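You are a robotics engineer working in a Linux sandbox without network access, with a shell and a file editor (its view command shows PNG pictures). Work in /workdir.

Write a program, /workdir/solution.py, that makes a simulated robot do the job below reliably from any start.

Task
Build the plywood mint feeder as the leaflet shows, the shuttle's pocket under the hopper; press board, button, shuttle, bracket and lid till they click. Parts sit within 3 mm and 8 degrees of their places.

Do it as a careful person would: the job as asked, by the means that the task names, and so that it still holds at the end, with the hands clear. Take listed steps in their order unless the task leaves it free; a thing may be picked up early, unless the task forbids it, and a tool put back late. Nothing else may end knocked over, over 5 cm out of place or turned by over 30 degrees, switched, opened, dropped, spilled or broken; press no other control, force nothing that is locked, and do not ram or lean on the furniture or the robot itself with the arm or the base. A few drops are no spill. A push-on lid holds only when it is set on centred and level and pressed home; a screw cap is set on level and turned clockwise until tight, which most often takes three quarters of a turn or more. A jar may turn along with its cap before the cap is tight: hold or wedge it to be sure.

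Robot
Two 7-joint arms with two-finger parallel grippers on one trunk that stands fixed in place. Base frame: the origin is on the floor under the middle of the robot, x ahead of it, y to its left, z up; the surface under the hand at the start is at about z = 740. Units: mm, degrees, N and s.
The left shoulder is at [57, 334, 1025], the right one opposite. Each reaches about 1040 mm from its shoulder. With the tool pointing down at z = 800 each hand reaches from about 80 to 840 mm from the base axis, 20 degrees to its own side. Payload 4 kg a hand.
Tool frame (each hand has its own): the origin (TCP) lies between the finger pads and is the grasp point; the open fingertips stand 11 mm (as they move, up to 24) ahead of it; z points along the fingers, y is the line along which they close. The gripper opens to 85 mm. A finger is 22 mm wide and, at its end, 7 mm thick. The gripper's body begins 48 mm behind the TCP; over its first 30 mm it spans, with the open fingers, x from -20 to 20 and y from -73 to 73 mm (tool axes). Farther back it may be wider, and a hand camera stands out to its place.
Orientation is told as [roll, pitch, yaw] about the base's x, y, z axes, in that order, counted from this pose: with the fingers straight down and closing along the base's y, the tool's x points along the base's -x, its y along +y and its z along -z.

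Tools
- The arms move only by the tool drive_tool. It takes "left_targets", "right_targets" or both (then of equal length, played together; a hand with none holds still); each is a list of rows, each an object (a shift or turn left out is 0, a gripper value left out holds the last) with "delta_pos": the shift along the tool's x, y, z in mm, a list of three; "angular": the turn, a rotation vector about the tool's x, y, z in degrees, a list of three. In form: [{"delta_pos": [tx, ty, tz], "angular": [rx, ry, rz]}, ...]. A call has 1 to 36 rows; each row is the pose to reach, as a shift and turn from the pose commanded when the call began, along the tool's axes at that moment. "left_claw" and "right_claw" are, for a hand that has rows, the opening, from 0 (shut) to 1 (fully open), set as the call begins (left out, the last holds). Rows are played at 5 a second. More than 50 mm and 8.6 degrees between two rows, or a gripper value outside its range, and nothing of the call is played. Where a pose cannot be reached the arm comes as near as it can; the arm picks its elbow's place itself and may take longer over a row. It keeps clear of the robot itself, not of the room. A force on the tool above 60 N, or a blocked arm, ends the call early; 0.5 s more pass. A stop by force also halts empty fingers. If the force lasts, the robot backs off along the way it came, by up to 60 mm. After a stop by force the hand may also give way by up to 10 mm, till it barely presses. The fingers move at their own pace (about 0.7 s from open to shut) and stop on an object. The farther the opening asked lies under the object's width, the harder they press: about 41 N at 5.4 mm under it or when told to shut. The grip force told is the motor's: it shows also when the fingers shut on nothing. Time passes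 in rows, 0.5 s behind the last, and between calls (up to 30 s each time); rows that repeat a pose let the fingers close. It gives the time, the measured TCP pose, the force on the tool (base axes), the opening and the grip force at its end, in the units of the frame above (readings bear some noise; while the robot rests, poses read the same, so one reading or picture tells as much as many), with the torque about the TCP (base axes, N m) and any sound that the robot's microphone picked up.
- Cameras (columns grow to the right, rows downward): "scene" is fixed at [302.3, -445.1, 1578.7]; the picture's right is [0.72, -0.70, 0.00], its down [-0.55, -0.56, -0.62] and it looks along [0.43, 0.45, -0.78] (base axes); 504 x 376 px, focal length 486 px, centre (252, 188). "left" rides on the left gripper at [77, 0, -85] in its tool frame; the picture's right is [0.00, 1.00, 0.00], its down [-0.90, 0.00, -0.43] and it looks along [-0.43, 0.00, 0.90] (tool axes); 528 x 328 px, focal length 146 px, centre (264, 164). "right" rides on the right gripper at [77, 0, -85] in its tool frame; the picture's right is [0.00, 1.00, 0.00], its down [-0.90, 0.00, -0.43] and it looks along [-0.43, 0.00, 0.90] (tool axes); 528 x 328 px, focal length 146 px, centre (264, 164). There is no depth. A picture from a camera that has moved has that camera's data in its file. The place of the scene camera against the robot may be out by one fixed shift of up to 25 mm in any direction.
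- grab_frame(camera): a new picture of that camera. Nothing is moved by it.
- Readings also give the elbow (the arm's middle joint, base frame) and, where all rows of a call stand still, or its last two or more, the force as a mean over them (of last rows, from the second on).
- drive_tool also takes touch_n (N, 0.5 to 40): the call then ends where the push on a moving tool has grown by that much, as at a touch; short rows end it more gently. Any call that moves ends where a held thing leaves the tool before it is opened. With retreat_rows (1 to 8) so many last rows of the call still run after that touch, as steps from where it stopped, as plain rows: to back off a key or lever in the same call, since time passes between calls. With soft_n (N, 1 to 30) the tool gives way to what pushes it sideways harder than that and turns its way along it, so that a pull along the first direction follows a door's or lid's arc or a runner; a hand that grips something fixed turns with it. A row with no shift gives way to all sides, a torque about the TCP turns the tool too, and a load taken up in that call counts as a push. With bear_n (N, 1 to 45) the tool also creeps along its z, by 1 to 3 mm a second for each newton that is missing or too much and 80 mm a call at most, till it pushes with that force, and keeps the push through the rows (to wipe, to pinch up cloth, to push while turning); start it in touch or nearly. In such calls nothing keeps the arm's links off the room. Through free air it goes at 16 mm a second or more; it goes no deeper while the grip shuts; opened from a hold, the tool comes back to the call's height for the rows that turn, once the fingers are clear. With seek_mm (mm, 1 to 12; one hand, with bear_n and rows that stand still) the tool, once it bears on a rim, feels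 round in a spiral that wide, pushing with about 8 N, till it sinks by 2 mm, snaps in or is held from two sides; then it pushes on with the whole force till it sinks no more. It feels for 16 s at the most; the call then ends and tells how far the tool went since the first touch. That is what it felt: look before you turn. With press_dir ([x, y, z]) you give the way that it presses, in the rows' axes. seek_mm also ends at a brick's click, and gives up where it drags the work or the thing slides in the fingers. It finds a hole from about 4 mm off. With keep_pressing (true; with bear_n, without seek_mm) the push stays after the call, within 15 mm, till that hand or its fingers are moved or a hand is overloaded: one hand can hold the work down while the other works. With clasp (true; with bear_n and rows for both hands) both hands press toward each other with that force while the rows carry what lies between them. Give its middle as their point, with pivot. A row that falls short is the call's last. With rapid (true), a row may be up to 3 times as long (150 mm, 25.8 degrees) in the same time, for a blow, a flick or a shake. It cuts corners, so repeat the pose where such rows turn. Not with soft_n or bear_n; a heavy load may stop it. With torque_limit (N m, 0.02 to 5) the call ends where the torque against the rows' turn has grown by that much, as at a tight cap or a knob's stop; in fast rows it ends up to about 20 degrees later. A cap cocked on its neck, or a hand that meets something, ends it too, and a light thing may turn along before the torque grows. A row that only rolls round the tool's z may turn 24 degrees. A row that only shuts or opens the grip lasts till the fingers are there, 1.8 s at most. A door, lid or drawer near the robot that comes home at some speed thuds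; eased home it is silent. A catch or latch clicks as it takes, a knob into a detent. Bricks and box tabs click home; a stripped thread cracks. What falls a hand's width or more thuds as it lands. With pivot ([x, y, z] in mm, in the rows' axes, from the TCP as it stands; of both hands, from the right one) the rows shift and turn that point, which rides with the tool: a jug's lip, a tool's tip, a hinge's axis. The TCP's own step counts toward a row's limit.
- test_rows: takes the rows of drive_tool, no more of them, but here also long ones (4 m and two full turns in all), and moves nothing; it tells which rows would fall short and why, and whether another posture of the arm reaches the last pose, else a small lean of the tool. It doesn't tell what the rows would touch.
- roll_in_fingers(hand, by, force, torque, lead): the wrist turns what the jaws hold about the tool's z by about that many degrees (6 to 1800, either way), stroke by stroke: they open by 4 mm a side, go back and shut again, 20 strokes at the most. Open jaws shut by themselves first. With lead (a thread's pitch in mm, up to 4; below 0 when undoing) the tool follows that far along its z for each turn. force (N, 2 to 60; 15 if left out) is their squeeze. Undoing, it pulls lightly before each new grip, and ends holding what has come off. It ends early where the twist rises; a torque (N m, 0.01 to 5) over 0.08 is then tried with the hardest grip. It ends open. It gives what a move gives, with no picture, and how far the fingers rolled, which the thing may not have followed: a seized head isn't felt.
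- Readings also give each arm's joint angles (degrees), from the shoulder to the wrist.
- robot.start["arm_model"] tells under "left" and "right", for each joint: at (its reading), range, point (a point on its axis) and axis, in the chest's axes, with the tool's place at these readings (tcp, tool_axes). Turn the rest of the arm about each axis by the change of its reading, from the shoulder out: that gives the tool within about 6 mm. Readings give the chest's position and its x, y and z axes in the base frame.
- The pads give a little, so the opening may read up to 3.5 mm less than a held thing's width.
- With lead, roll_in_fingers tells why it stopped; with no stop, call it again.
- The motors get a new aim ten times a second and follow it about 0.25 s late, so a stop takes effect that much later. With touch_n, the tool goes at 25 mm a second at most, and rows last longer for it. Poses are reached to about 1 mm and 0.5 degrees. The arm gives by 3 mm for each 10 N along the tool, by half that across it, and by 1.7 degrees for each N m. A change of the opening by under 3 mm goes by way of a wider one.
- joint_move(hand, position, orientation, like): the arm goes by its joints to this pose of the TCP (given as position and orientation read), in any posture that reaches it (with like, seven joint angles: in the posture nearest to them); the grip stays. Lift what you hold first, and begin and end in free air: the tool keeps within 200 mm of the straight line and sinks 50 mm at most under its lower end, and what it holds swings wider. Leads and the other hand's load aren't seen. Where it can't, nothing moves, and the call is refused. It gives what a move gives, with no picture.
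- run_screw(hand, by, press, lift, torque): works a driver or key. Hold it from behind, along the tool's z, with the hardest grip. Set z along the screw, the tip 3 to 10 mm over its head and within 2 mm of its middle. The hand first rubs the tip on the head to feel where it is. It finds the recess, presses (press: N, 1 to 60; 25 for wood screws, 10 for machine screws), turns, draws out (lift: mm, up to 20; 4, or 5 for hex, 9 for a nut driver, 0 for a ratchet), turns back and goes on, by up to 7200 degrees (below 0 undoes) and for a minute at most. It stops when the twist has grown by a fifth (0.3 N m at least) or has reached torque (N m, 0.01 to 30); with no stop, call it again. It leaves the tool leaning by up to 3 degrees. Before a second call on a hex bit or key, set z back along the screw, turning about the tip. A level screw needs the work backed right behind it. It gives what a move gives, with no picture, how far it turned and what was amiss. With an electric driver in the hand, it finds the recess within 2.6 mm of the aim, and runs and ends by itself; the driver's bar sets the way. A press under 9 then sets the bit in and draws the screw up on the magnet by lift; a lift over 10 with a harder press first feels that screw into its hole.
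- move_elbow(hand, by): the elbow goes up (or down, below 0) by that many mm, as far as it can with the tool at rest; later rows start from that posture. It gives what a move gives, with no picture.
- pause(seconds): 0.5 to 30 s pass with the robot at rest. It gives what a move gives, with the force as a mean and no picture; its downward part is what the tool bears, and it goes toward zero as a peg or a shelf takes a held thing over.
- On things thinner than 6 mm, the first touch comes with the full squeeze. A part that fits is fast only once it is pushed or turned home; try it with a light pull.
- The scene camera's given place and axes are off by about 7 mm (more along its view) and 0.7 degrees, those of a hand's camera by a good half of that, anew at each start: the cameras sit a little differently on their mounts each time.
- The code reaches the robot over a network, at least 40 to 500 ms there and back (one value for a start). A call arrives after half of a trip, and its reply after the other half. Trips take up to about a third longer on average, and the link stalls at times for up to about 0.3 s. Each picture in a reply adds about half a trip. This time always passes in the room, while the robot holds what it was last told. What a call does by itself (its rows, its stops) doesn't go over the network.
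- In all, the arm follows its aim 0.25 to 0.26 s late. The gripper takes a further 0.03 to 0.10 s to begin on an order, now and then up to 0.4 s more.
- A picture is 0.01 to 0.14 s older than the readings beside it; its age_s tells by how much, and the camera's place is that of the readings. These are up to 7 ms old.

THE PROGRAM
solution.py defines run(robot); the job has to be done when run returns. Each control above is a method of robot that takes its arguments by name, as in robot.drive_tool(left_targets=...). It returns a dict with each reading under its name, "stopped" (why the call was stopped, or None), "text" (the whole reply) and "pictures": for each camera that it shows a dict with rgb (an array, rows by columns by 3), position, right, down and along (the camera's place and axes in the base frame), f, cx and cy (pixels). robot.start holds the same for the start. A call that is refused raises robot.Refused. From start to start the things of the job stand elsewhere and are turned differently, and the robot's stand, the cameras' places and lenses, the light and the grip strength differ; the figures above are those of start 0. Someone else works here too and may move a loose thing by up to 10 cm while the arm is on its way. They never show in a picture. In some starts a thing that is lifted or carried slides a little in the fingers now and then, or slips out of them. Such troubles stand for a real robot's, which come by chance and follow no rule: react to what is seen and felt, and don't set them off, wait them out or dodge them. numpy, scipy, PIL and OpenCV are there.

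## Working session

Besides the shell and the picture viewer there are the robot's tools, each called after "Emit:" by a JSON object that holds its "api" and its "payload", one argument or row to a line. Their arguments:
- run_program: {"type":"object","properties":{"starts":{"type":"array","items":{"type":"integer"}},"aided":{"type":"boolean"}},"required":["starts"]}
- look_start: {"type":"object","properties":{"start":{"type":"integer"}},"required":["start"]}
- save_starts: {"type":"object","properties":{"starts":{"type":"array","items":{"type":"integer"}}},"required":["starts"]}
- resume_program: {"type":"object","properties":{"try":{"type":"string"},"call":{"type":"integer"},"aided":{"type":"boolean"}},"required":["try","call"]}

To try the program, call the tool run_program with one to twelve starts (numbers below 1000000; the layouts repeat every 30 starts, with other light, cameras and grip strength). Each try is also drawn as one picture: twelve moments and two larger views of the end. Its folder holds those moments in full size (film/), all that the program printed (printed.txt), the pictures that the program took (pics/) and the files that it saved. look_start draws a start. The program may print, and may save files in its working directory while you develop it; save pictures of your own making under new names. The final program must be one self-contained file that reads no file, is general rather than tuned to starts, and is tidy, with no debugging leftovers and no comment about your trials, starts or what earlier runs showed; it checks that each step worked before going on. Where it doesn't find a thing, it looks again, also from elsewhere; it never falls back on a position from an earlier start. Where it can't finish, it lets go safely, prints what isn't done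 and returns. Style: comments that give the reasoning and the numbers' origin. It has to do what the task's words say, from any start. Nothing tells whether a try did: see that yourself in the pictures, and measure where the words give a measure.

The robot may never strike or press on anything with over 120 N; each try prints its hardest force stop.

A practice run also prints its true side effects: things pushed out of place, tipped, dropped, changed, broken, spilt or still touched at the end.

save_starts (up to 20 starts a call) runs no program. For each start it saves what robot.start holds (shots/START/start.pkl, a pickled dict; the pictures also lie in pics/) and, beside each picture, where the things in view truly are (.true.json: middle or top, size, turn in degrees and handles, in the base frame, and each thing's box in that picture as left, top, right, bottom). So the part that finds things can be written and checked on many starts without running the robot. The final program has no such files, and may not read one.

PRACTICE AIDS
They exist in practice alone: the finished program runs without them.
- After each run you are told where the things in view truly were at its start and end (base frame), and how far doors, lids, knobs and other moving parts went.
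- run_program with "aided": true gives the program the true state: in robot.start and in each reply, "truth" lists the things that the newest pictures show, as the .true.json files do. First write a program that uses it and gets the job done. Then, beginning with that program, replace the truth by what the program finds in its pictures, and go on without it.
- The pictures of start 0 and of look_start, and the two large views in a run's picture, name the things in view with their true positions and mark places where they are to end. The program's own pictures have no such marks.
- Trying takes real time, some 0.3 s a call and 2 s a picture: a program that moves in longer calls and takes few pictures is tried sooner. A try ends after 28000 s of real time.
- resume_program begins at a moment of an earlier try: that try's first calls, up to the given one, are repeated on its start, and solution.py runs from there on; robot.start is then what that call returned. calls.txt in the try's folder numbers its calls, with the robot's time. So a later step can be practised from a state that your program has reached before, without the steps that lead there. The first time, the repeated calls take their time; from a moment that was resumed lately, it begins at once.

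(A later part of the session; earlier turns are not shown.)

View /workdir/pics/a.png

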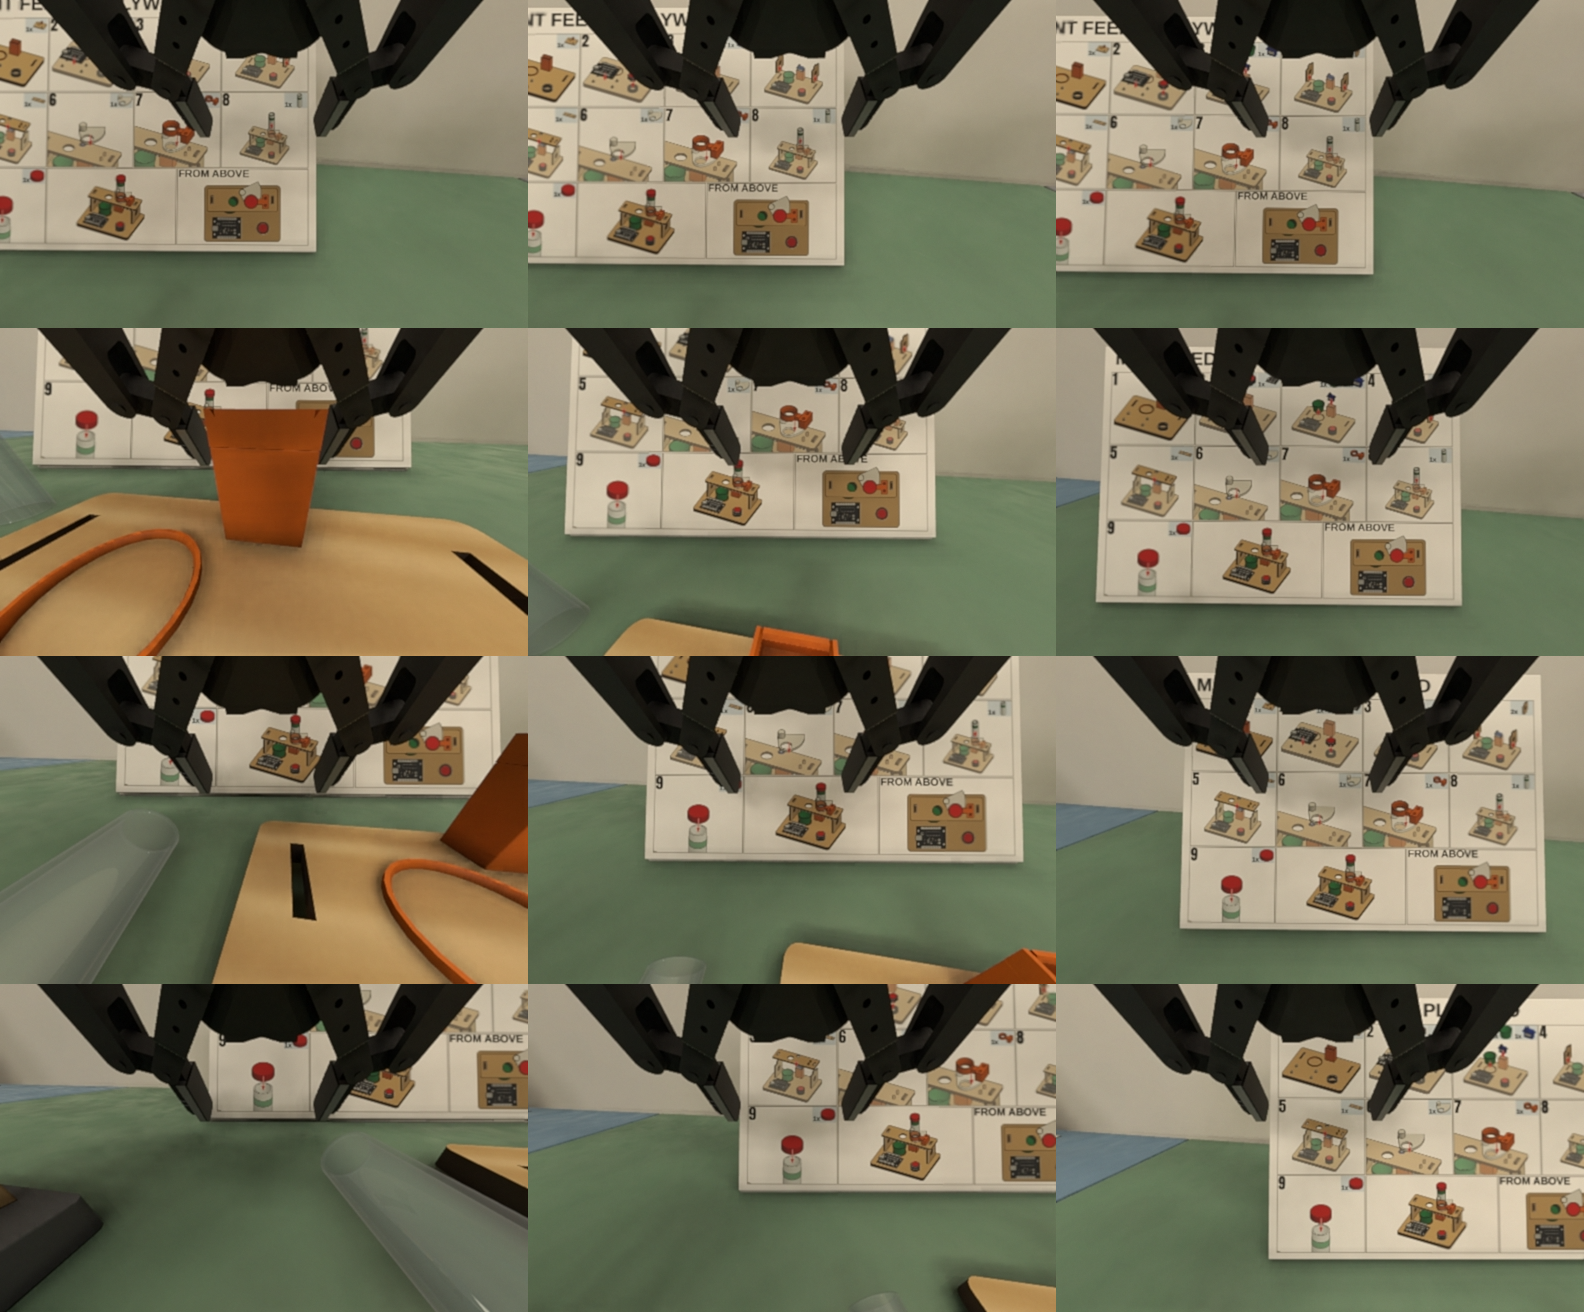

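```bash
cd /workdir && cat > dev/xlib.py <<'E'
import numpy as np, pickle, time, os
from scipy.spatial.transform import Rotation as Rot
np.set_printoptions(precision=2,suppress=True,linewidth=200)
R0=np.diag([-1.,1,-1])
def rpy(r,p,y): return Rot.from_euler('xyz',[r,p,y],degrees=True).as_matrix()@R0
def torpy(R): return Rot.from_matrix(R@R0).as_euler('xyz',degrees=True)
def Rz(a): return Rot.from_euler('z',a,degrees=True).as_matrix()
def Ry(a): return Rot.from_euler('y',a,degrees=True).as_matrix()
def Rx(a): return Rot.from_euler('x',a,degrees=True).as_matrix()
def rv(R): return Rot.from_matrix(R).as_rotvec(degrees=True)
def ex(v): return Rot.from_rotvec(v,degrees=True).as_matrix()
CAM=np.array([77,0,-85.])
class X:
    def __init__(s,robot):
        s.r=robot; s.last=dict(robot.start); s.log=[]
        s.truth=robot.start.get('truth')
    def pose(s,h): return np.array(s.last[h+'_position'],float),rpy(*s.last[h+'_orientation'])
    def q(s,h): return np.array(s.last[h+'_joint angles'])
    def note(s,rep,tag=''):
        s.last={**s.last,**rep}
        return rep
    def drive(s,h,poses,claw=None,**kw):
        p0,Rr=s.pose(h)
        rows=[{'delta_pos':(Rr.T@(p-p0)).tolist(),'angular':rv(Rr.T@R).tolist()} for p,R in poses]
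        a={h+'_targets':rows}
        if claw is not None: a[h+'_claw']=claw
        rep=s.note(s.r.drive_tool(**a,**kw))
        if rep['stopped']: print('STOP',rep['stopped'])
        return rep
    def go(s,h,p,R=None,claw=None,step=40,hold=1,**kw):
        p=np.array(p,float)
        p0,Rr=s.pose(h)
        if R is None: R=Rr
        v=rv(R@Rr.T)
        n=max(1,int(np.ceil(max(np.linalg.norm(p-p0)/step,np.linalg.norm(v)/8))))
        poses=[(p0+(p-p0)*k/n,ex(v*k/n)@Rr) for k in range(1,n+1)]
        while len(poses)>30:
            s.drive(h,poses[:30],claw,**kw); poses=poses[30:]
        return s.drive(h,poses+[poses[-1]]*hold,claw,**kw)
    def jm(s,h,p,R,like=None):
        a=dict(hand=h,position=[float(v) for v in p],orientation=torpy(R).tolist())
        if like is not None: a['like']=[float(v) for v in like]
        return s.note(s.r.joint_move(**a))
    def snap(s,h,tag):
        rep=s.r.grab_frame(camera=h)
        pic=rep['pictures'][h]
        s.log.append(dict(tag=tag,cam=h,pic=pic,pose=s.pose(h) if h!='scene' else None,truth=rep.get('truth'),open=s.last.get(h+'_opening'),q=s.last.get(h+'_joint angles')))
        return rep
    def save(s):
        pickle.dump(s.log,open('log.pkl','wb'))
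E
cat > dev/e2.py <<'E'
def run(robot):
    x=X(robot)
    h='right'
    def show(t,p=None):
        P,R=x.pose(h)
        print(t,P,None if p is None else P-p,x.last[h+'_orientation'],x.q(h),x.last[h+'_contact_force'],x.last['clock'])
    p=np.array([450,-300,1050.])
    x.go(h,p,rpy(0,0,0)); show('go',p)
    for k in range(3):
        x.note(robot.pause(seconds=0.5)); show('pause',p)
    for k in range(3):
        x.go(h,p,rpy(0,0,0)); show('corr',p)
    for d in ([0.3,0,0],[0,0.3,0],[0,0,0.3],[1,0,0],[0,1,0],[0,0,-1],[-5,0,0],[0,-5,0],[0,0,-20],[0,0,-100],[100,0,0],[0,100,0]):
        p=p+d
        x.go(h,p,rpy(0,0,0)); show(str(d),p)
        x.note(robot.pause(seconds=1)); show('   pause',p)
        x.go(h,p,rpy(0,0,0)); show('   corr',p)
    x.go('left',[400,450,1050])
    rep=robot.test_rows(right_targets=[{'delta_pos':[0,0,0],'angular':[0,0,-90]}]); print(rep)
    rep=robot.test_rows(right_targets=[{'delta_pos':[-400,0,0],'angular':[0,0,0]}]); print(rep)
    x.go(h,[600,-100,1000],rpy(0,0,-90)); show('y90')
    x.go(h,[600,-100,1000],rpy(0,0,-180)); show('y180')
    # leaflet
    c=np.array([874,87,740.]); yaw=8
    up=Rz(yaw)@np.array([np.sin(np.radians(27)),0,np.cos(np.radians(27))]); n=Rz(yaw)@np.array([-np.cos(np.radians(27)),0,np.sin(np.radians(27))]); side=Rz(yaw)@np.array([0,1,0])
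    o=c+Rz(yaw)@np.array([-96.5,0,0])
    R=Rz(yaw)@Ry(-35)@rpy(0,0,180)
    for u,vs in ((-150,(20,110,200)),(-50,(200,110,20)),(50,(20,110,200)),(150,(200,110,20))):
      for v in vs:
        p=o+side*u+up*(v-10)+n*40
        p[2]=max(p[2],770)
        if v==20: p=p+n*0
        x.go(h,p+n*30,R); x.go(h,p,R); show('leaf',p)
        x.snap(h,f'leaf{u}_{v}')
        x.go(h,p+n*30+[0,0,40],R)
    x.save()
E
cat dev/xlib.py dev/e2.py > solution.py
```

```text
(no output)
```

Emit:
{"api": "run_program", "payload": {
  "starts": [2],
  "aided": true
}}

```text
start 2: the program ran to its end; ended at 115 s after 96 calls; force stops 0; side effects: none; picture: runs/004_start2/film.png
truly, at the start (base frame, mm): feeder base middle [625.0, 17.0, 769.0], turned -90.0 degrees; micro servo middle [476.0, 108.0, 757.0], turned 141.0 degrees; catch cup middle [452.0, 331.0, 755.0], turned -131.0 degrees; feeder wall middle [600.0, 345.0, 783.0], turned -90.0 degrees; feeder wall middle [600.0, 290.0, 783.0], turned -90.0 degrees; feeder deck middle [475.0, -288.0, 747.0], turned -160.0 degrees; hopper tube middle [685.0, 172.0, 782.0], turned 32.0 degrees; feeder controller board middle [463.0, 233.0, 745.0], turned -22.0 degrees; feed button middle [402.0, -112.0, 751.0], turned -168.0 degrees; mint shuttle middle [417.0, -20.0, 749.0], turned -16.0 degrees; hopper bracket middle [692.0, -308.0, 748.0], turned -62.0 degrees; hopper lid middle [655.0, -158.0, 746.0], turned 1.0 degrees; feeder leaflet middle [874.0, 87.0, 873.0], turned -82.0 degrees
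truly, at the end (base frame, mm): feeder base middle [625.0, 17.0, 769.0], turned -90.0 degrees; micro servo middle [476.0, 108.0, 757.0], turned 141.0 degrees; catch cup middle [452.0, 331.0, 755.0], turned -131.0 degrees; feeder wall middle [600.0, 345.0, 783.0], turned -90.0 degrees; feeder wall middle [600.0, 290.0, 783.0], turned -90.0 degrees; feeder deck middle [475.0, -288.0, 747.0], turned -160.0 degrees; hopper tube middle [696.0, 231.0, 753.0], turned -4.0 degrees; feeder controller board middle [463.0, 233.0, 745.0], turned -22.0 degrees; feed button middle [402.0, -112.0, 751.0], turned -168.0 degrees; mint shuttle middle [417.0, -20.0, 749.0], turned -16.0 degrees; hopper bracket middle [692.0, -308.0, 748.0], turned -62.0 degrees; hopper lid middle [655.0, -158.0, 746.0], turned 1.0 degrees; feeder leaflet middle [874.0, 87.0, 873.0], turned -82.0 degrees
0], 'size': [31.0, 31.0, 23.0], 'yaw': -168.0, 'tilt': 0, 'foot_top_z': [740.0, 763.0]}, {'name': 'mint shuttle', 'centre': [417.0, -20.0, 749.0], 'size': [55.0, 65.0, 18.0], 'yaw': -16.0, 'tilt': 0, 'foot_top_z': [740.0, 758.0]}, {'name': 'hopper bracket', 'centre': [692.0, -308.0, 748.0], 'size': [62.0, 34.0, 21.0], 'yaw': -62.0, 'tilt': 8, 'foot_top_z': [733.0, 763.0]}, {'name': 'hopper lid', 'centre': [655.0, -158.0, 746.0], 'size': [34.0, 34.0, 12.0], 'yaw': 1.0, 'tilt': 0, 'foot_top_z': [740.0, 752.0]}, {'name': 'feeder leaflet', 'centre': [874.0, 87.0, 873.0], 'size': [420.0, 193.0, 265.0], 'yaw': -82.0, 'tilt': 0, 'foot_top_z': [740.0, 1005.0]}], 'pictures': {}}
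y90 [ 602.   -98.7 1003.1] None [-0.2, 0.1, -90.1] [20.8 41.4 -4.9 53.9  3.1 85.  65.2] [0.1, -0.2, 0.3] 59.0
y180 [599.7 -99.6 999.8] None [-0.2, 0.2, -179.9] [ 29.9  40.6  15.7  56.5 -10.3  83.8 -16.8] [0.1, -0.1, 1.3] 62.2
leaf [768.7 -80.  772.3] [ 0.18 -0.7   2.3 ] [0.3, 35.1, -171.5] [ 30.3  58.3  14.   77.6  -7.3  11.3 -11.3] [0.6, 0.6, -0.2] 65.5
leaf [808.5 -71.1 849.2] [-0.48  2.51  1.94] [-0.1, 35.0, -172.1] [ 28.8  56.   14.7  65.1  -6.9  25.8 -11. ] [0.9, 0.0, 0.5] 69.1
leaf [852.4 -66.4 927.5] [2.96 1.53 0.05] [-0.1, 35.0, -172.1] [ 26.   57.5  14.7  45.9  -6.7  43.1 -10.4] [-0.2, -1.1, -0.4] 73.6
leaf [835.7  34.3 927.1] [ 0.18  3.2  -0.35] [-0.1, 35.0, -172.2] [ 34.4  63.7  20.   32.7  -6.5  51.8 -20.2] [0.6, 0.6, 0.3] 78.9
leaf [794.2  25.6 850.4] [-0.86  0.19  3.14] [0.2, 34.9, -172.1] [ 38.5  60.6  20.   55.2  -5.1  33.5 -22.1] [-0.1, -0.1, -0.8] 83.2
leaf [754.7  18.6 771.5] [ 0.1  -1.13  1.5 ] [0.0, 35.0, -171.9] [ 41.3  62.3  19.9  68.8  -5.   18.8 -24.3] [-0.9, -0.5, -0.3] 87.2
leaf [739.1 118.3 768.5] [-1.58 -0.45 -1.5 ] [0.0, 35.0, -172.4] [ 49.9  69.   25.9  54.1  -6.1  30.2 -34.2] [-0.2, -0.5, -0.2] 91.0
leaf [781.5 123.6 844.5] [ 0.36 -0.84 -2.76] [0.2, 35.3, -172.0] [ 45.   68.8  24.7  38.   -5.7  44.5 -31. ] [0.0, 0.4, -1.2] 94.5
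leaf [811.3 126.8 932.9] [-10.31  -3.33   5.45] [0.0, 35.4, -171.7] [ 37.4  76.1  27.9   2.1 -10.9  70.7 -29.2] [0.4, -0.8, -0.6] 99.8
leaf [790.2 138.6 973.5] [-17.49 -90.55  46.05] [-0.6, 35.5, -172.4] [ 39.2  72.9  32.1   2.  -14.5  74.2 -30.3] [0.2, 0.6, 0.9] 104.6
leaf [741.6 222.  859.4] [-25.63  -1.47  12.14] [0.0, 35.3, -172.3] [ 47.   81.8  37.3   2.3 -14.7  68.7 -41. ] [-0.5, -0.1, -0.7] 109.3
leaf [727.7 217.  768.4] [ 0.93 -0.78 -1.6 ] [-0.3, 34.6, -172.5] [ 53.3  80.9  37.8  25.4 -16.5  50.1 -39.9] [-0.5, 0.0, -0.7] 114.0
```

```bash
cd /workdir; cut -c1-600 runs/004_start2/printed.txt | head -52; python3 - <<'E'
import pickle, numpy as np, cv2
L=pickle.load(open('runs/004_start2/log.pkl','rb'))
ims=[l['pic']['rgb'][:,:,::-1] for l in L]
m=np.vstack([np.hstack(ims[i*3:i*3+3]) for i in range(4)])
cv2.imwrite('pics/a.png',m)
E
```

```text
go [ 450.9 -301.9 1047.9] [ 0.9 -1.9 -2.1] [0.1, 0.0, 0.0] [-19.4  14.3 -29.8  91.7   7.2  75.8 168.5] [0.0, 0.7, -0.4] 2.0
pause [ 451.3 -301.5 1047.8] [ 1.3 -1.5 -2.2] [0.0, 0.0, 0.0] [-19.2  14.4 -29.8  91.7   7.3  75.9 168.4] [0.3, -0.2, 0.2] 3.1
pause [ 451.3 -301.5 1047.9] [ 1.3 -1.5 -2.1] [0.0, 0.0, 0.0] [-19.2  14.4 -29.8  91.7   7.3  75.9 168.4] [0.0, 0.5, -0.1] 4.2
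pause [ 451.3 -301.5 1047.9] [ 1.3 -1.5 -2.1] [0.0, 0.0, 0.0] [-19.2  14.4 -29.8  91.7   7.3  75.9 168.4] [-0.3, -0.3, -0.4] 5.3
corr [ 450.2 -298.7 1051. ] [0.2 1.3 1. ] [0.0, 0.0, 0.0] [-19.   14.1 -29.9  91.4   7.2  76.4 168.1] [0.5, -0.1, -0.5] 6.3
corr [ 449.6 -300.3 1049.8] [-0.4 -0.3 -0.2] [0.0, 0.0, 0.0] [-19.2  14.1 -29.9  91.7   7.2  76.2 168.3] [0.3, -0.6, -0.6] 7.4
corr [ 448.5 -299.9 1050.8] [-1.5  0.1  0.8] [0.0, 0.0, 0.0] [-19.2  13.9 -29.9  91.7   7.1  76.3 168.3] [0.4, 1.4, -0.6] 8.4
[0.3, 0, 0] [ 450.3 -299.3 1049.6] [ 0.   0.7 -0.4] [0.0, 0.0, 0.0] [-19.   14.3 -29.9  91.5   7.3  76.2 168.1] [-0.6, 0.4, -0.2] 9.4
   pause [ 450.2 -299.3 1049.7] [-0.1  0.7 -0.3] [0.0, 0.0, 0.0] [-19.   14.2 -29.9  91.5   7.2  76.2 168.1] [-0.4, 0.1, 0.0] 11.0
   corr [ 451.4 -299.7 1050.6] [1.1 0.3 0.6] [0.0, 0.0, 0.0] [-19.   14.3 -29.9  91.2   7.3  76.4 168.2] [-0.9, -0.4, -0.4] 12.0
[0, 0.3, 0] [ 449.7 -299.  1050.6] [-0.6  0.7  0.6] [0.0, 0.0, 0.0] [-19.1  14.1 -29.9  91.5   7.2  76.3 168.2] [0.3, 0.5, -0.4] 13.1
   pause [ 449.7 -299.1 1050.5] [-0.6  0.6  0.5] [0.0, 0.0, 0.0] [-19.1  14.1 -29.9  91.5   7.2  76.3 168.2] [-0.7, 0.4, 1.0] 14.7
   corr [ 450.6 -300.4 1049.4] [ 0.3 -0.7 -0.6] [0.0, 0.0, 0.0] [-19.2  14.2 -29.9  91.6   7.2  76.1 168.3] [0.3, -0.6, -0.5] 15.7
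[0, 0, 0.3] [ 450.4 -300.3 1050.5] [ 0.1 -0.6  0.2] [0.0, 0.0, 0.0] [-19.2  14.2 -29.9  91.4   7.2  76.3 168.3] [0.0, -0.4, -0.2] 16.7
   pause [ 450.4 -300.3 1050.4] [ 0.1 -0.6  0.1] [0.0, 0.0, 0.0] [-19.2  14.2 -29.9  91.4   7.2  76.3 168.3] [0.0, -0.5, -0.5] 18.3
   corr [ 449.9 -299.  1050.4] [-0.4  0.7  0.1] [0.0, 0.0, 0.0] [-19.1  14.1 -29.9  91.5   7.2  76.3 168.2] [-0.8, -0.6, -0.4] 19.3
[1, 0, 0] [ 450.8 -299.5 1050.4] [-0.5  0.2  0.1] [0.0, 0.0, 0.0] [-19.   14.3 -29.9  91.4   7.3  76.3 168.2] [0.0, 0.4, 0.6] 20.3
   pause [ 450.7 -299.5 1050.4] [-0.6  0.2  0.1] [0.0, 0.0, 0.0] [-19.   14.3 -29.9  91.4   7.3  76.3 168.2] [0.1, -0.4, -0.3] 21.9
   corr [ 451.1 -300.9 1050.3] [-0.2 -1.2  0. ] [0.0, 0.0, 0.0] [-19.2  14.3 -29.9  91.3   7.3  76.4 168.4] [-0.1, -0.2, 1.0] 23.0
[0, 1, 0] [ 452.2 -298.3 1050.4] [0.9 0.4 0.1] [0.0, 0.0, 0.0] [-18.8  14.5 -29.9  91.1   7.4  76.4 168. ] [0.3, 0.2, 0.1] 24.0
   pause [ 452.1 -298.3 1050.4] [0.8 0.4 0.1] [0.0, 0.0, 0.0] [-18.9  14.5 -29.9  91.1   7.4  76.4 168. ] [0.1, 0.2, -0.1] 25.6
   corr [ 451.1 -298.2 1050.3] [-0.2  0.5  0. ] [0.0, 0.0, 0.0] [-18.9  14.3 -30.   91.3   7.3  76.4 167.9] [-0.1, 0.0, 0.1] 26.6
[0, 0, -1] [ 451.8 -299.4 1049.2] [ 0.5 -0.7 -0.1] [0.0, 0.0, 0.0] [-19.   14.4 -29.9  91.3   7.3  76.2 168.1] [-0.4, 0.1, -0.4] 27.6
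   pause [ 451.8 -299.3 1049.4] [ 0.5 -0.6  0.1] [0.0, 0.0, 0.0] [-19.   14.4 -29.9  91.3   7.3  76.2 168.1] [0.4, -0.8, 0.1] 29.2
   corr [ 450.9 -298.1 1049.6] [-0.4  0.6  0.3] [0.0, 0.0, 0.0] [-18.8  14.4 -30.   91.4   7.3  76.2 167.9] [0.6, -0.5, -0.4] 30.2
[-5, 0, 0] [ 446.9 -298.8 1049.2] [ 0.6 -0.1 -0.1] [0.0, 0.0, 0.0] [-19.2  13.7 -30.   92.2   7.   75.9 168.3] [-0.3, 0.7, 0.1] 31.2
   pause [ 447.  -298.8 1049. ] [ 0.7 -0.1 -0.3] [0.0, 0.0, 0.0] [-19.2  13.8 -30.   92.2   7.   75.9 168.3] [0.3, -0.3, 1.3] 32.8
   corr [ 445.9 -298.6 1049.3] [-0.4  0.1  0. ] [0.0, 0.0, 0.0] [-19.2  13.6 -30.   92.3   7.   75.9 168.2] [-0.2, 0.7, 0.3] 33.9
[0, -5, 0] [ 446.6 -304.1 1049.4] [ 0.3 -0.4  0.1] [0.0, 0.0, 0.0] [-19.9  13.6 -29.8  92.3   6.9  75.9 169.1] [-1.2, -0.1, -0.1] 35.0
   pause [ 446.6 -304.  1049.4] [ 0.3 -0.3  0.1] [0.0, 0.0, 0.0] [-19.9  13.6 -29.8  92.3   6.9  75.9 169.1] [-0.8, 0.5, 0.8] 36.6
   corr [ 445.6 -303.7 1048.3] [-0.7  0.  -1. ] [0.0, 0.0, 0.0] [-19.9  13.5 -29.8  92.6   6.9  75.7 169. ] [0.2, -0.3, 1.1] 37.6
[0, 0, -20] [ 446.2 -304.3 1030. ] [-0.1 -0.6  0.7] [0.0, 0.0, 0.0] [-19.7  14.4 -29.7  95.    7.4  72.6 168.6] [0.0, 0.2, -0.5] 38.6
   pause [ 446.3 -304.3 1030.1] [ 0.  -0.6  0.8] [0.0, 0.0, 0.0] [-19.7  14.4 -29.7  95.    7.4  72.5 168.6] [-0.5, -0.4, -0.5] 40.2
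   corr [ 446.7 -303.3 1028.9] [ 0.4  0.4 -0.4] [0.0, 0.0, 0.0] [-19.6  14.5 -29.7  95.1   7.5  72.4 168.4] [0.4, 0.0, 0.3] 41.2
[0, 0, -100] [ 446.5 -303.6  926.5] [ 0.2  0.1 -2.8] [0.0, 0.1, 0.0] [-17.6  21.5 -28.3 107.   12.3  54.6 163.8] [0.7, 1.1, 0.4] 42.6
   pause [ 446.7 -303.7  926.8] [ 0.4  0.  -2.5] [0.0, 0.0, 0.0] [-17.6  21.4 -28.3 107.   12.3  54.6 163.8] [-0.3, 0.1, 0.4] 44.2
   corr [ 446.7 -303.8  930.9] [ 0.4 -0.1  1.6] [0.0, 0.0, 0.0] [-17.8  21.  -28.4 106.7  12.   55.2 164. ] [0.7, 0.9, 0.3] 45.3
[100, 0, 0] [ 545.5 -302.3  929.7] [-0.8  1.4  0.4] [0.0, 0.1, 0.0] [-12.6  32.6 -25.1  87.8  14.8  63.  164.3] [0.5, -0.4, 0.7] 46.7
   pause [ 545.1 -302.5  929.9] [-1.2  1.2  0.6] [0.0, 0.0, 0.0] [-12.7  32.5 -25.1  87.9  14.8  62.9 164.2] [0.0, -0.2, 0.7] 48.3
   corr [ 547.2 -304.5  929.7] [ 0.9 -0.8  0.4] [0.0, 0.0, 0.0] [-12.9  32.7 -25.1  87.5  14.9  63.1 164.5] [-0.3, 1.0, 0.9] 49.3
[0, 100, 0] [ 544.4 -204.9  926.8] [-1.9 -1.2 -2.5] [0.0, 0.0, 0.0] [ -1.2  34.6 -25.6  85.1  15.9  64.  152.5] [0.4, 0.5, 0.5] 50.7
   pause [ 544.4 -205.4  927.1] [-1.9 -1.7 -2.2] [0.0, 0.0, 0.0] [ -1.3  34.5 -25.7  85.1  15.9  64.  152.6] [0.8, -0.3, -1.0] 52.4
   corr [ 546.2 -204.   928.9] [-0.1 -0.3 -0.4] [0.0, 0.0, 0.0] [ -1.1  34.7 -25.7  84.5  15.8  64.5 152.6] [0.8, -0.4, 0.5] 53.4
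{'stopped': None, 'text': 'right hand would fall short: row 1 (row 1: joint 6, 7 at its end (1 is at the shoulder); short by 1.0 mm and 24.0 degrees; another posture of the arm reaches the last pose)', 'right hand would fall short': 'row 1 (row 1: joint 6, 7 at its end (1 is at the shoulder); short by 1.0 mm and 24.0 degrees; another posture of the arm reaches the last pose)', 'truth': [{'name': 'feeder base', 'centre': [625.0, 17.0, 769.0], 'size': [190.0, 140.0, 59.0], 'yaw': -90.0, 'tilt': 0, 'foot_top_z': [740.0, 799.0]}, {'name': 'micro servo', 'centre': [476.0, 108.0, 757.0], 'size': [32
{'stopped': None, 'text': 'right hand would fall short: row 1 (row 1: joint 4 at its end (1 is at the shoulder); short by 195.0 mm and 0.0 degrees; no clear posture reaches the last pose from here)', 'right hand would fall short': 'row 1 (row 1: joint 4 at its end (1 is at the shoulder); short by 195.0 mm and 0.0 degrees; no clear posture reaches the last pose from here)', 'truth': [{'name': 'feeder base', 'centre': [625.0, 17.0, 769.0], 'size': [190.0, 140.0, 59.0], 'yaw': -90.0, 'tilt': 0, 'foot_top_z': [740.0, 799.0]}, {'name': 'micro servo', 'centre': [476.0, 108.0, 757.0], 'size': [32.0, 
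y90 [ 602.   -98.7 1003.1] None [-0.2, 0.1, -90.1] [20.8 41.4 -4.9 53.9  3.1 85.  65.2] [0.1, -0.2, 0.3] 59.0
y180 [599.7 -99.6 999.8] None [-0.2, 0.2, -179.9] [ 29.9  40.6  15.7  56.5 -10.3  83.8 -16.8] [0.1, -0.1, 1.3] 62.2
leaf [768.7 -80.  772.3] [ 0.18 -0.7   2.3 ] [0.3, 35.1, -171.5] [ 30.3  58.3  14.   77.6  -7.3  11.3 -11.3] [0.6, 0.6, -0.2] 65.5
leaf [808.5 -71.1 849.2] [-0.48  2.51  1.94] [-0.1, 35.0, -172.1] [ 28.8  56.   14.7  65.1  -6.9  25.8 -11. ] [0.9, 0.0, 0.5] 69.1
leaf [852.4 -66.4 927.5] [2.96 1.53 0.05] [-0.1, 35.0, -172.1] [ 26.   57.5  14.7  45.9  -6.7  43.1 -10.4] [-0.2, -1.1, -0.4] 73.6
leaf [835.7  34.3 927.1] [ 0.18  3.2  -0.35] [-0.1, 35.0, -172.2] [ 34.4  63.7  20.   32.7  -6.5  51.8 -20.2] [0.6, 0.6, 0.3] 78.9
leaf [794.2  25.6 850.4] [-0.86  0.19  3.14] [0.2, 34.9, -172.1] [ 38.5  60.6  20.   55.2  -5.1  33.5 -22.1] [-0.1, -0.1, -0.8] 83.2
```

View /workdir/pics/a.png

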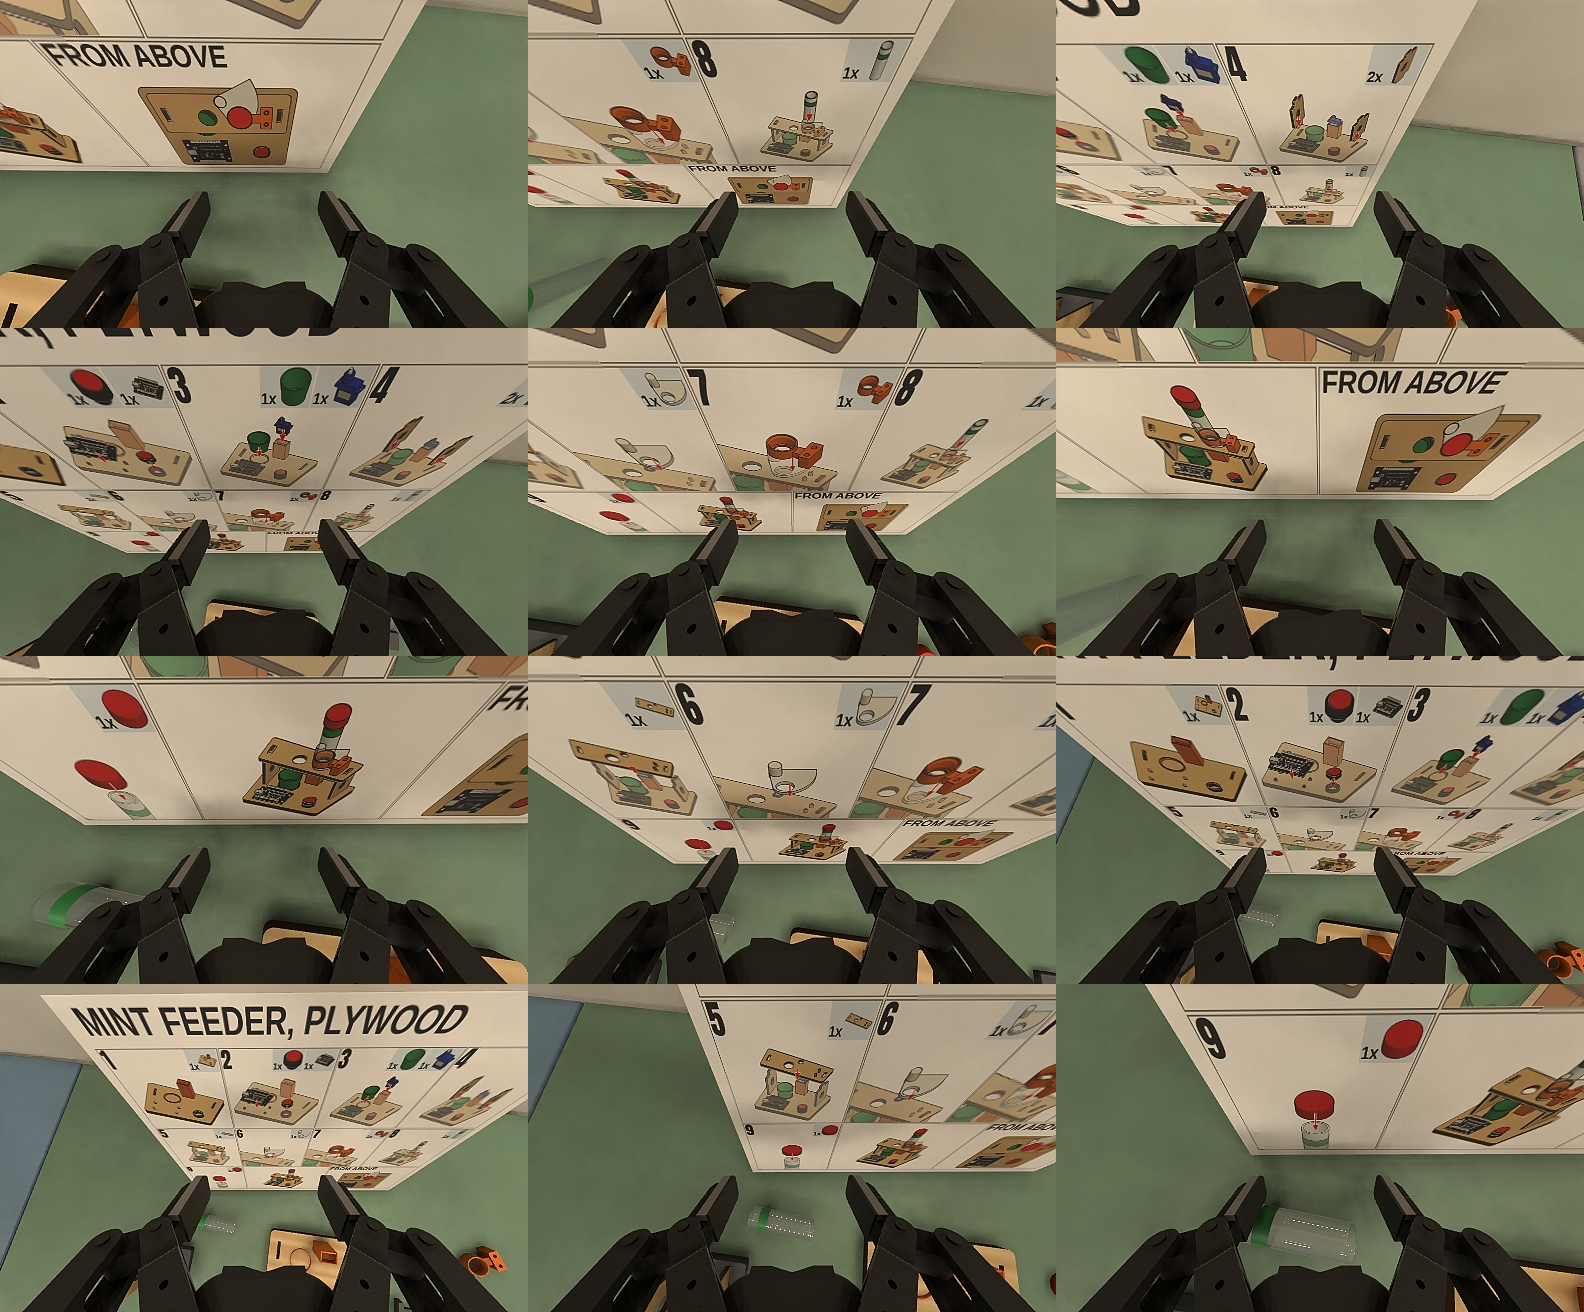

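```bash
cd /workdir; python3 - <<'E'
import pickle, numpy as np, cv2
exec(open('dev/xlib.py').read())
L=pickle.load(open('runs/004_start2/log.pkl','rb'))
c=np.array([874,87,740.]); yaw=8
up=Rz(yaw)@np.array([np.sin(np.radians(27)),0,np.cos(np.radians(27))]); n=Rz(yaw)@np.array([-np.cos(np.radians(27)),0,np.sin(np.radians(27))]); side=Rz(yaw)@np.array([0,1,0])
o=c+Rz(yaw)@np.array([-96.5,0,0])
def rect(l,u0,v0,w=110,hh=95,s=7):
    P=l['pic']
    U,V=np.meshgrid(u0+w/2-np.arange(w*s)/s, v0+hh/2-np.arange(hh*s)/s)
    X=o+U[...,None]*side+V[...,None]*up-P['position']
    z=X@P['along']
    return cv2.remap(P['rgb'],(X@P['right']/z*P['f']+P['cx']).astype('f4'),(X@P['down']/z*P['f']+P['cy']).astype('f4'),cv2.INTER_LANCZOS4)[:,:,::-1]
a=np.vstack([np.hstack([rect(L[0],-135,48),rect(L[6],25,48)]),np.hstack([rect(L[8],50,215),rect(L[3],-50,215)])])
cv2.imwrite('pics/a.png',a)
a=np.vstack([np.hstack([rect(L[2],-150,215),rect(L[10],150,130)]),np.hstack([rect(L[7],50,130),rect(L[4],-50,130)])])
cv2.imwrite('pics/b.png',a)
E
cat > dev/e3.py <<'E'
def run(robot):
    x=X(robot)
    h='right'
    x.go(h,[550,-200,900],rpy(0,0,0))
    cmd=x.pose(h)[0].copy()
    def mv(d,n=1,hold=1,**kw):
        nonlocal cmd
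        d=np.array(d,float)
        rows=[{'delta_pos':(R0.T@d*min(1,k/n)).tolist()} for k in range(1,n+1+hold)]
        x.note(robot.drive_tool(right_targets=rows,**kw)); cmd=cmd+d
        print(d,n,hold,kw,'err',x.pose(h)[0]-cmd,x.last[h+'_orientation'],x.last['clock'])
    for k in range(10): mv([0,0,0])
    for k in range(4): mv([0,0,0],hold=10)
    for k in range(5): mv([0,0,-2])
    for k in range(5): mv([0,0,-10],n=5); mv([0,0,10],n=5)
    for k in range(3): mv([0,0,-10],touch_n=5); mv([0,0,10],touch_n=5)
    for k in range(4): mv([0,0,-40]); mv([0,0,40])
    for k in range(4): mv([0,0,-40],n=10); mv([0,0,40],n=10)
    for k in range(4): mv([0,40,0]); mv([0,-40,0])
    for k in range(4): mv([0,160,0],n=4); mv([0,0,0]); mv([0,-160,0],n=4); mv([0,0,0])
    for k in range(10): mv([0,0,0])
    for k in range(10): mv([0.1,0,0])
E
cat dev/xlib.py dev/e3.py > solution.py
```

```text
(no output)
```

Emit:
{"api": "run_program", "payload": {
  "starts": [2]
}}

```text
start 2: the program ran to its end; ended at 134 s after 96 calls; force stops 0; side effects: none; picture: runs/005_start2/film.png
truly, at the start (base frame, mm): feeder base middle [625.0, 17.0, 769.0], turned -90.0 degrees; micro servo middle [476.0, 108.0, 757.0], turned 141.0 degrees; catch cup middle [452.0, 331.0, 755.0], turned -131.0 degrees; feeder wall middle [600.0, 345.0, 783.0], turned -90.0 degrees; feeder wall middle [600.0, 290.0, 783.0], turned -90.0 degrees; feeder deck middle [475.0, -288.0, 747.0], turned -160.0 degrees; hopper tube middle [685.0, 172.0, 782.0], turned 32.0 degrees; feeder controller board middle [463.0, 233.0, 745.0], turned -22.0 degrees; feed button middle [402.0, -112.0, 751.0], turned -168.0 degrees; mint shuttle middle [417.0, -20.0, 749.0], turned -16.0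 degrees; hopper bracket middle [692.0, -308.0, 748.0], turned -62.0 degrees; hopper lid middle [655.0, -158.0, 746.0], turned 1.0 degrees; feeder leaflet middle [874.0, 87.0, 873.0], turned -82.0 degrees
truly, at the end (base frame, mm): feeder base middle [625.0, 17.0, 769.0], turned -90.0 degrees; micro servo middle [476.0, 108.0, 757.0], turned 141.0 degrees; catch cup middle [452.0, 331.0, 755.0], turned -131.0 degrees; feeder wall middle [600.0, 345.0, 783.0], turned -90.0 degrees; feeder wall middle [600.0, 290.0, 783.0], turned -90.0 degrees; feeder deck middle [475.0, -288.0, 747.0], turned -160.0 degrees; hopper tube middle [685.0, 172.0, 782.0], turned 32.0 degrees; feeder controller board middle [463.0, 233.0, 745.0], turned -22.0 degrees; feed button middle [402.0, -112.0, 751.0], turned -168.0 degrees; mint shuttle middle [417.0, -20.0, 749.0], turned -16.0 degrees; hopper bracket middle [692.0, -308.0, 748.0], turned -62.0 degrees; hopper lid middle [655.0, -158.0, 746.0], turned 1.0 degrees; feeder leaflet middle [874.0, 87.0, 873.0], turned -82.0 degrees
[0.0, 0.0, 0.0] 89.3
[  0. -40.   0.] 1 1 {} err [-2.5 -2.7  2.3] [0.0, 0.0, 0.0] 90.3
[ 0. 40.  0.] 1 1 {} err [-1.6 -1.   3.1] [0.0, 0.1, 0.0] 91.4
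[  0. -40.   0.] 1 1 {} err [-2.   1.9  5.1] [0.0, 0.0, 0.0] 92.4
[  0. 160.   0.] 4 1 {} err [-4.3  3.   5.7] [-0.1, 0.1, 0.0] 94.0
[0. 0. 0.] 1 1 {} err [-4.2  3.1  6. ] [0.0, 0.0, 0.0] 95.0
[   0. -160.    0.] 4 1 {} err [-4.3  1.6  4.9] [0.1, 0.0, 0.0] 96.6
[0. 0. 0.] 1 1 {} err [-4.2  2.   4.5] [0.0, 0.0, 0.0] 97.6
[  0. 160.   0.] 4 1 {} err [-4.   2.2  2.2] [0.0, 0.0, 0.0] 99.4
[0. 0. 0.] 1 1 {} err [-4.   2.1  2.3] [0.0, 0.0, 0.0] 100.4
[   0. -160.    0.] 4 1 {} err [-1.5  0.4  1.5] [0.1, 0.0, 0.0] 102.0
[0. 0. 0.] 1 1 {} err [-1.6  1.1  1.4] [0.0, 0.0, 0.0] 103.0
[  0. 160.   0.] 4 1 {} err [-3.6  4.2 -1. ] [0.0, 0.0, 0.0] 104.8
[0. 0. 0.] 1 1 {} err [-3.6  3.9 -0.8] [0.0, 0.0, 0.0] 105.8
[   0. -160.    0.] 4 1 {} err [-5.2 -0.4  0.9] [0.1, -0.1, 0.0] 107.4
[0. 0. 0.] 1 1 {} err [-5.3  0.4  0.4] [0.0, 0.0, 0.0] 108.4
[  0. 160.   0.] 4 1 {} err [-2.1  1.1  2.8] [-0.1, 0.0, 0.0] 110.0
[0. 0. 0.] 1 1 {} err [-2.1  0.6  2.8] [0.0, 0.0, 0.0] 111.0
[   0. -160.    0.] 4 1 {} err [-1.4  0.9  3. ] [0.1, 0.0, 0.0] 112.6
[0. 0. 0.] 1 1 {} err [-1.4  0.6  2.8] [0.0, 0.0, 0.0] 113.6
[0. 0. 0.] 1 1 {} err [-1.4  0.6  2.9] [0.0, 0.0, 0.0] 114.6
[0. 0. 0.] 1 1 {} err [-1.4  0.6  2.9] [0.0, 0.0, 0.0] 115.6
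[0. 0. 0.] 1 1 {} err [-1.4  0.6  2.9] [0.0, 0.0, 0.0] 116.7
[0. 0. 0.] 1 1 {} err [-1.4  0.6  2.9] [0.0, 0.0, 0.0] 117.7
[0. 0. 0.] 1 1 {} err [-1.4  0.6  2.9] [0.0, 0.0, 0.0] 118.7
[0. 0. 0.] 1 1 {} err [-1.4  0.6  2.9] [0.0, 0.0, 0.0] 119.7
[0. 0. 0.] 1 1 {} err [-1.4  0.6  2.9] [0.0, 0.0, 0.0] 120.7
[0. 0. 0.] 1 1 {} err [-1.4  0.6  2.9] [0.0, 0.0, 0.0] 121.7
[0. 0. 0.] 1 1 {} err [-1.4  0.6  2.9] [0.0, 0.0, 0.0] 122.7
[0. 0. 0.] 1 1 {} err [-1.4  0.6  2.9] [0.0, 0.0, 0.0] 123.7
[0.1 0.  0. ] 1 1 {} err [-1.5  0.6  2.9] [0.0, 0.0, 0.0] 124.8
[0.1 0.  0. ] 1 1 {} err [-1.6  0.6  2.9] [0.0, 0.0, 0.0] 125.8
[0.1 0.  0. ] 1 1 {} err [-1.7  0.6  2.9] [0.0, 0.0, 0.0] 126.8
[0.1 0.  0. ] 1 1 {} err [-1.8  0.6  2.9] [0.0, 0.0, 0.0] 127.8
[0.1 0.  0. ] 1 1 {} err [-1.9  0.6  2.9] [0.0, 0.0, 0.0] 128.8
[0.1 0.  0. ] 1 1 {} err [-2.   0.6  2.9] [0.0, 0.0, 0.0] 129.8
[0.1 0.  0. ] 1 1 {} err [-2.1  0.6  3.8] [0.0, 0.0, 0.0] 130.8
[0.1 0.  0. ] 1 1 {} err [-2.2  0.6  3.7] [0.0, 0.0, 0.0] 131.8
[0.1 0.  0. ] 1 1 {} err [-2.6 -0.4  2.7] [0.0, 0.0, 0.0] 132.9
[0.1 0.  0. ] 1 1 {} err [-2.3  0.5  2.8] [0.0, 0.0, 0.0] 133.9
```

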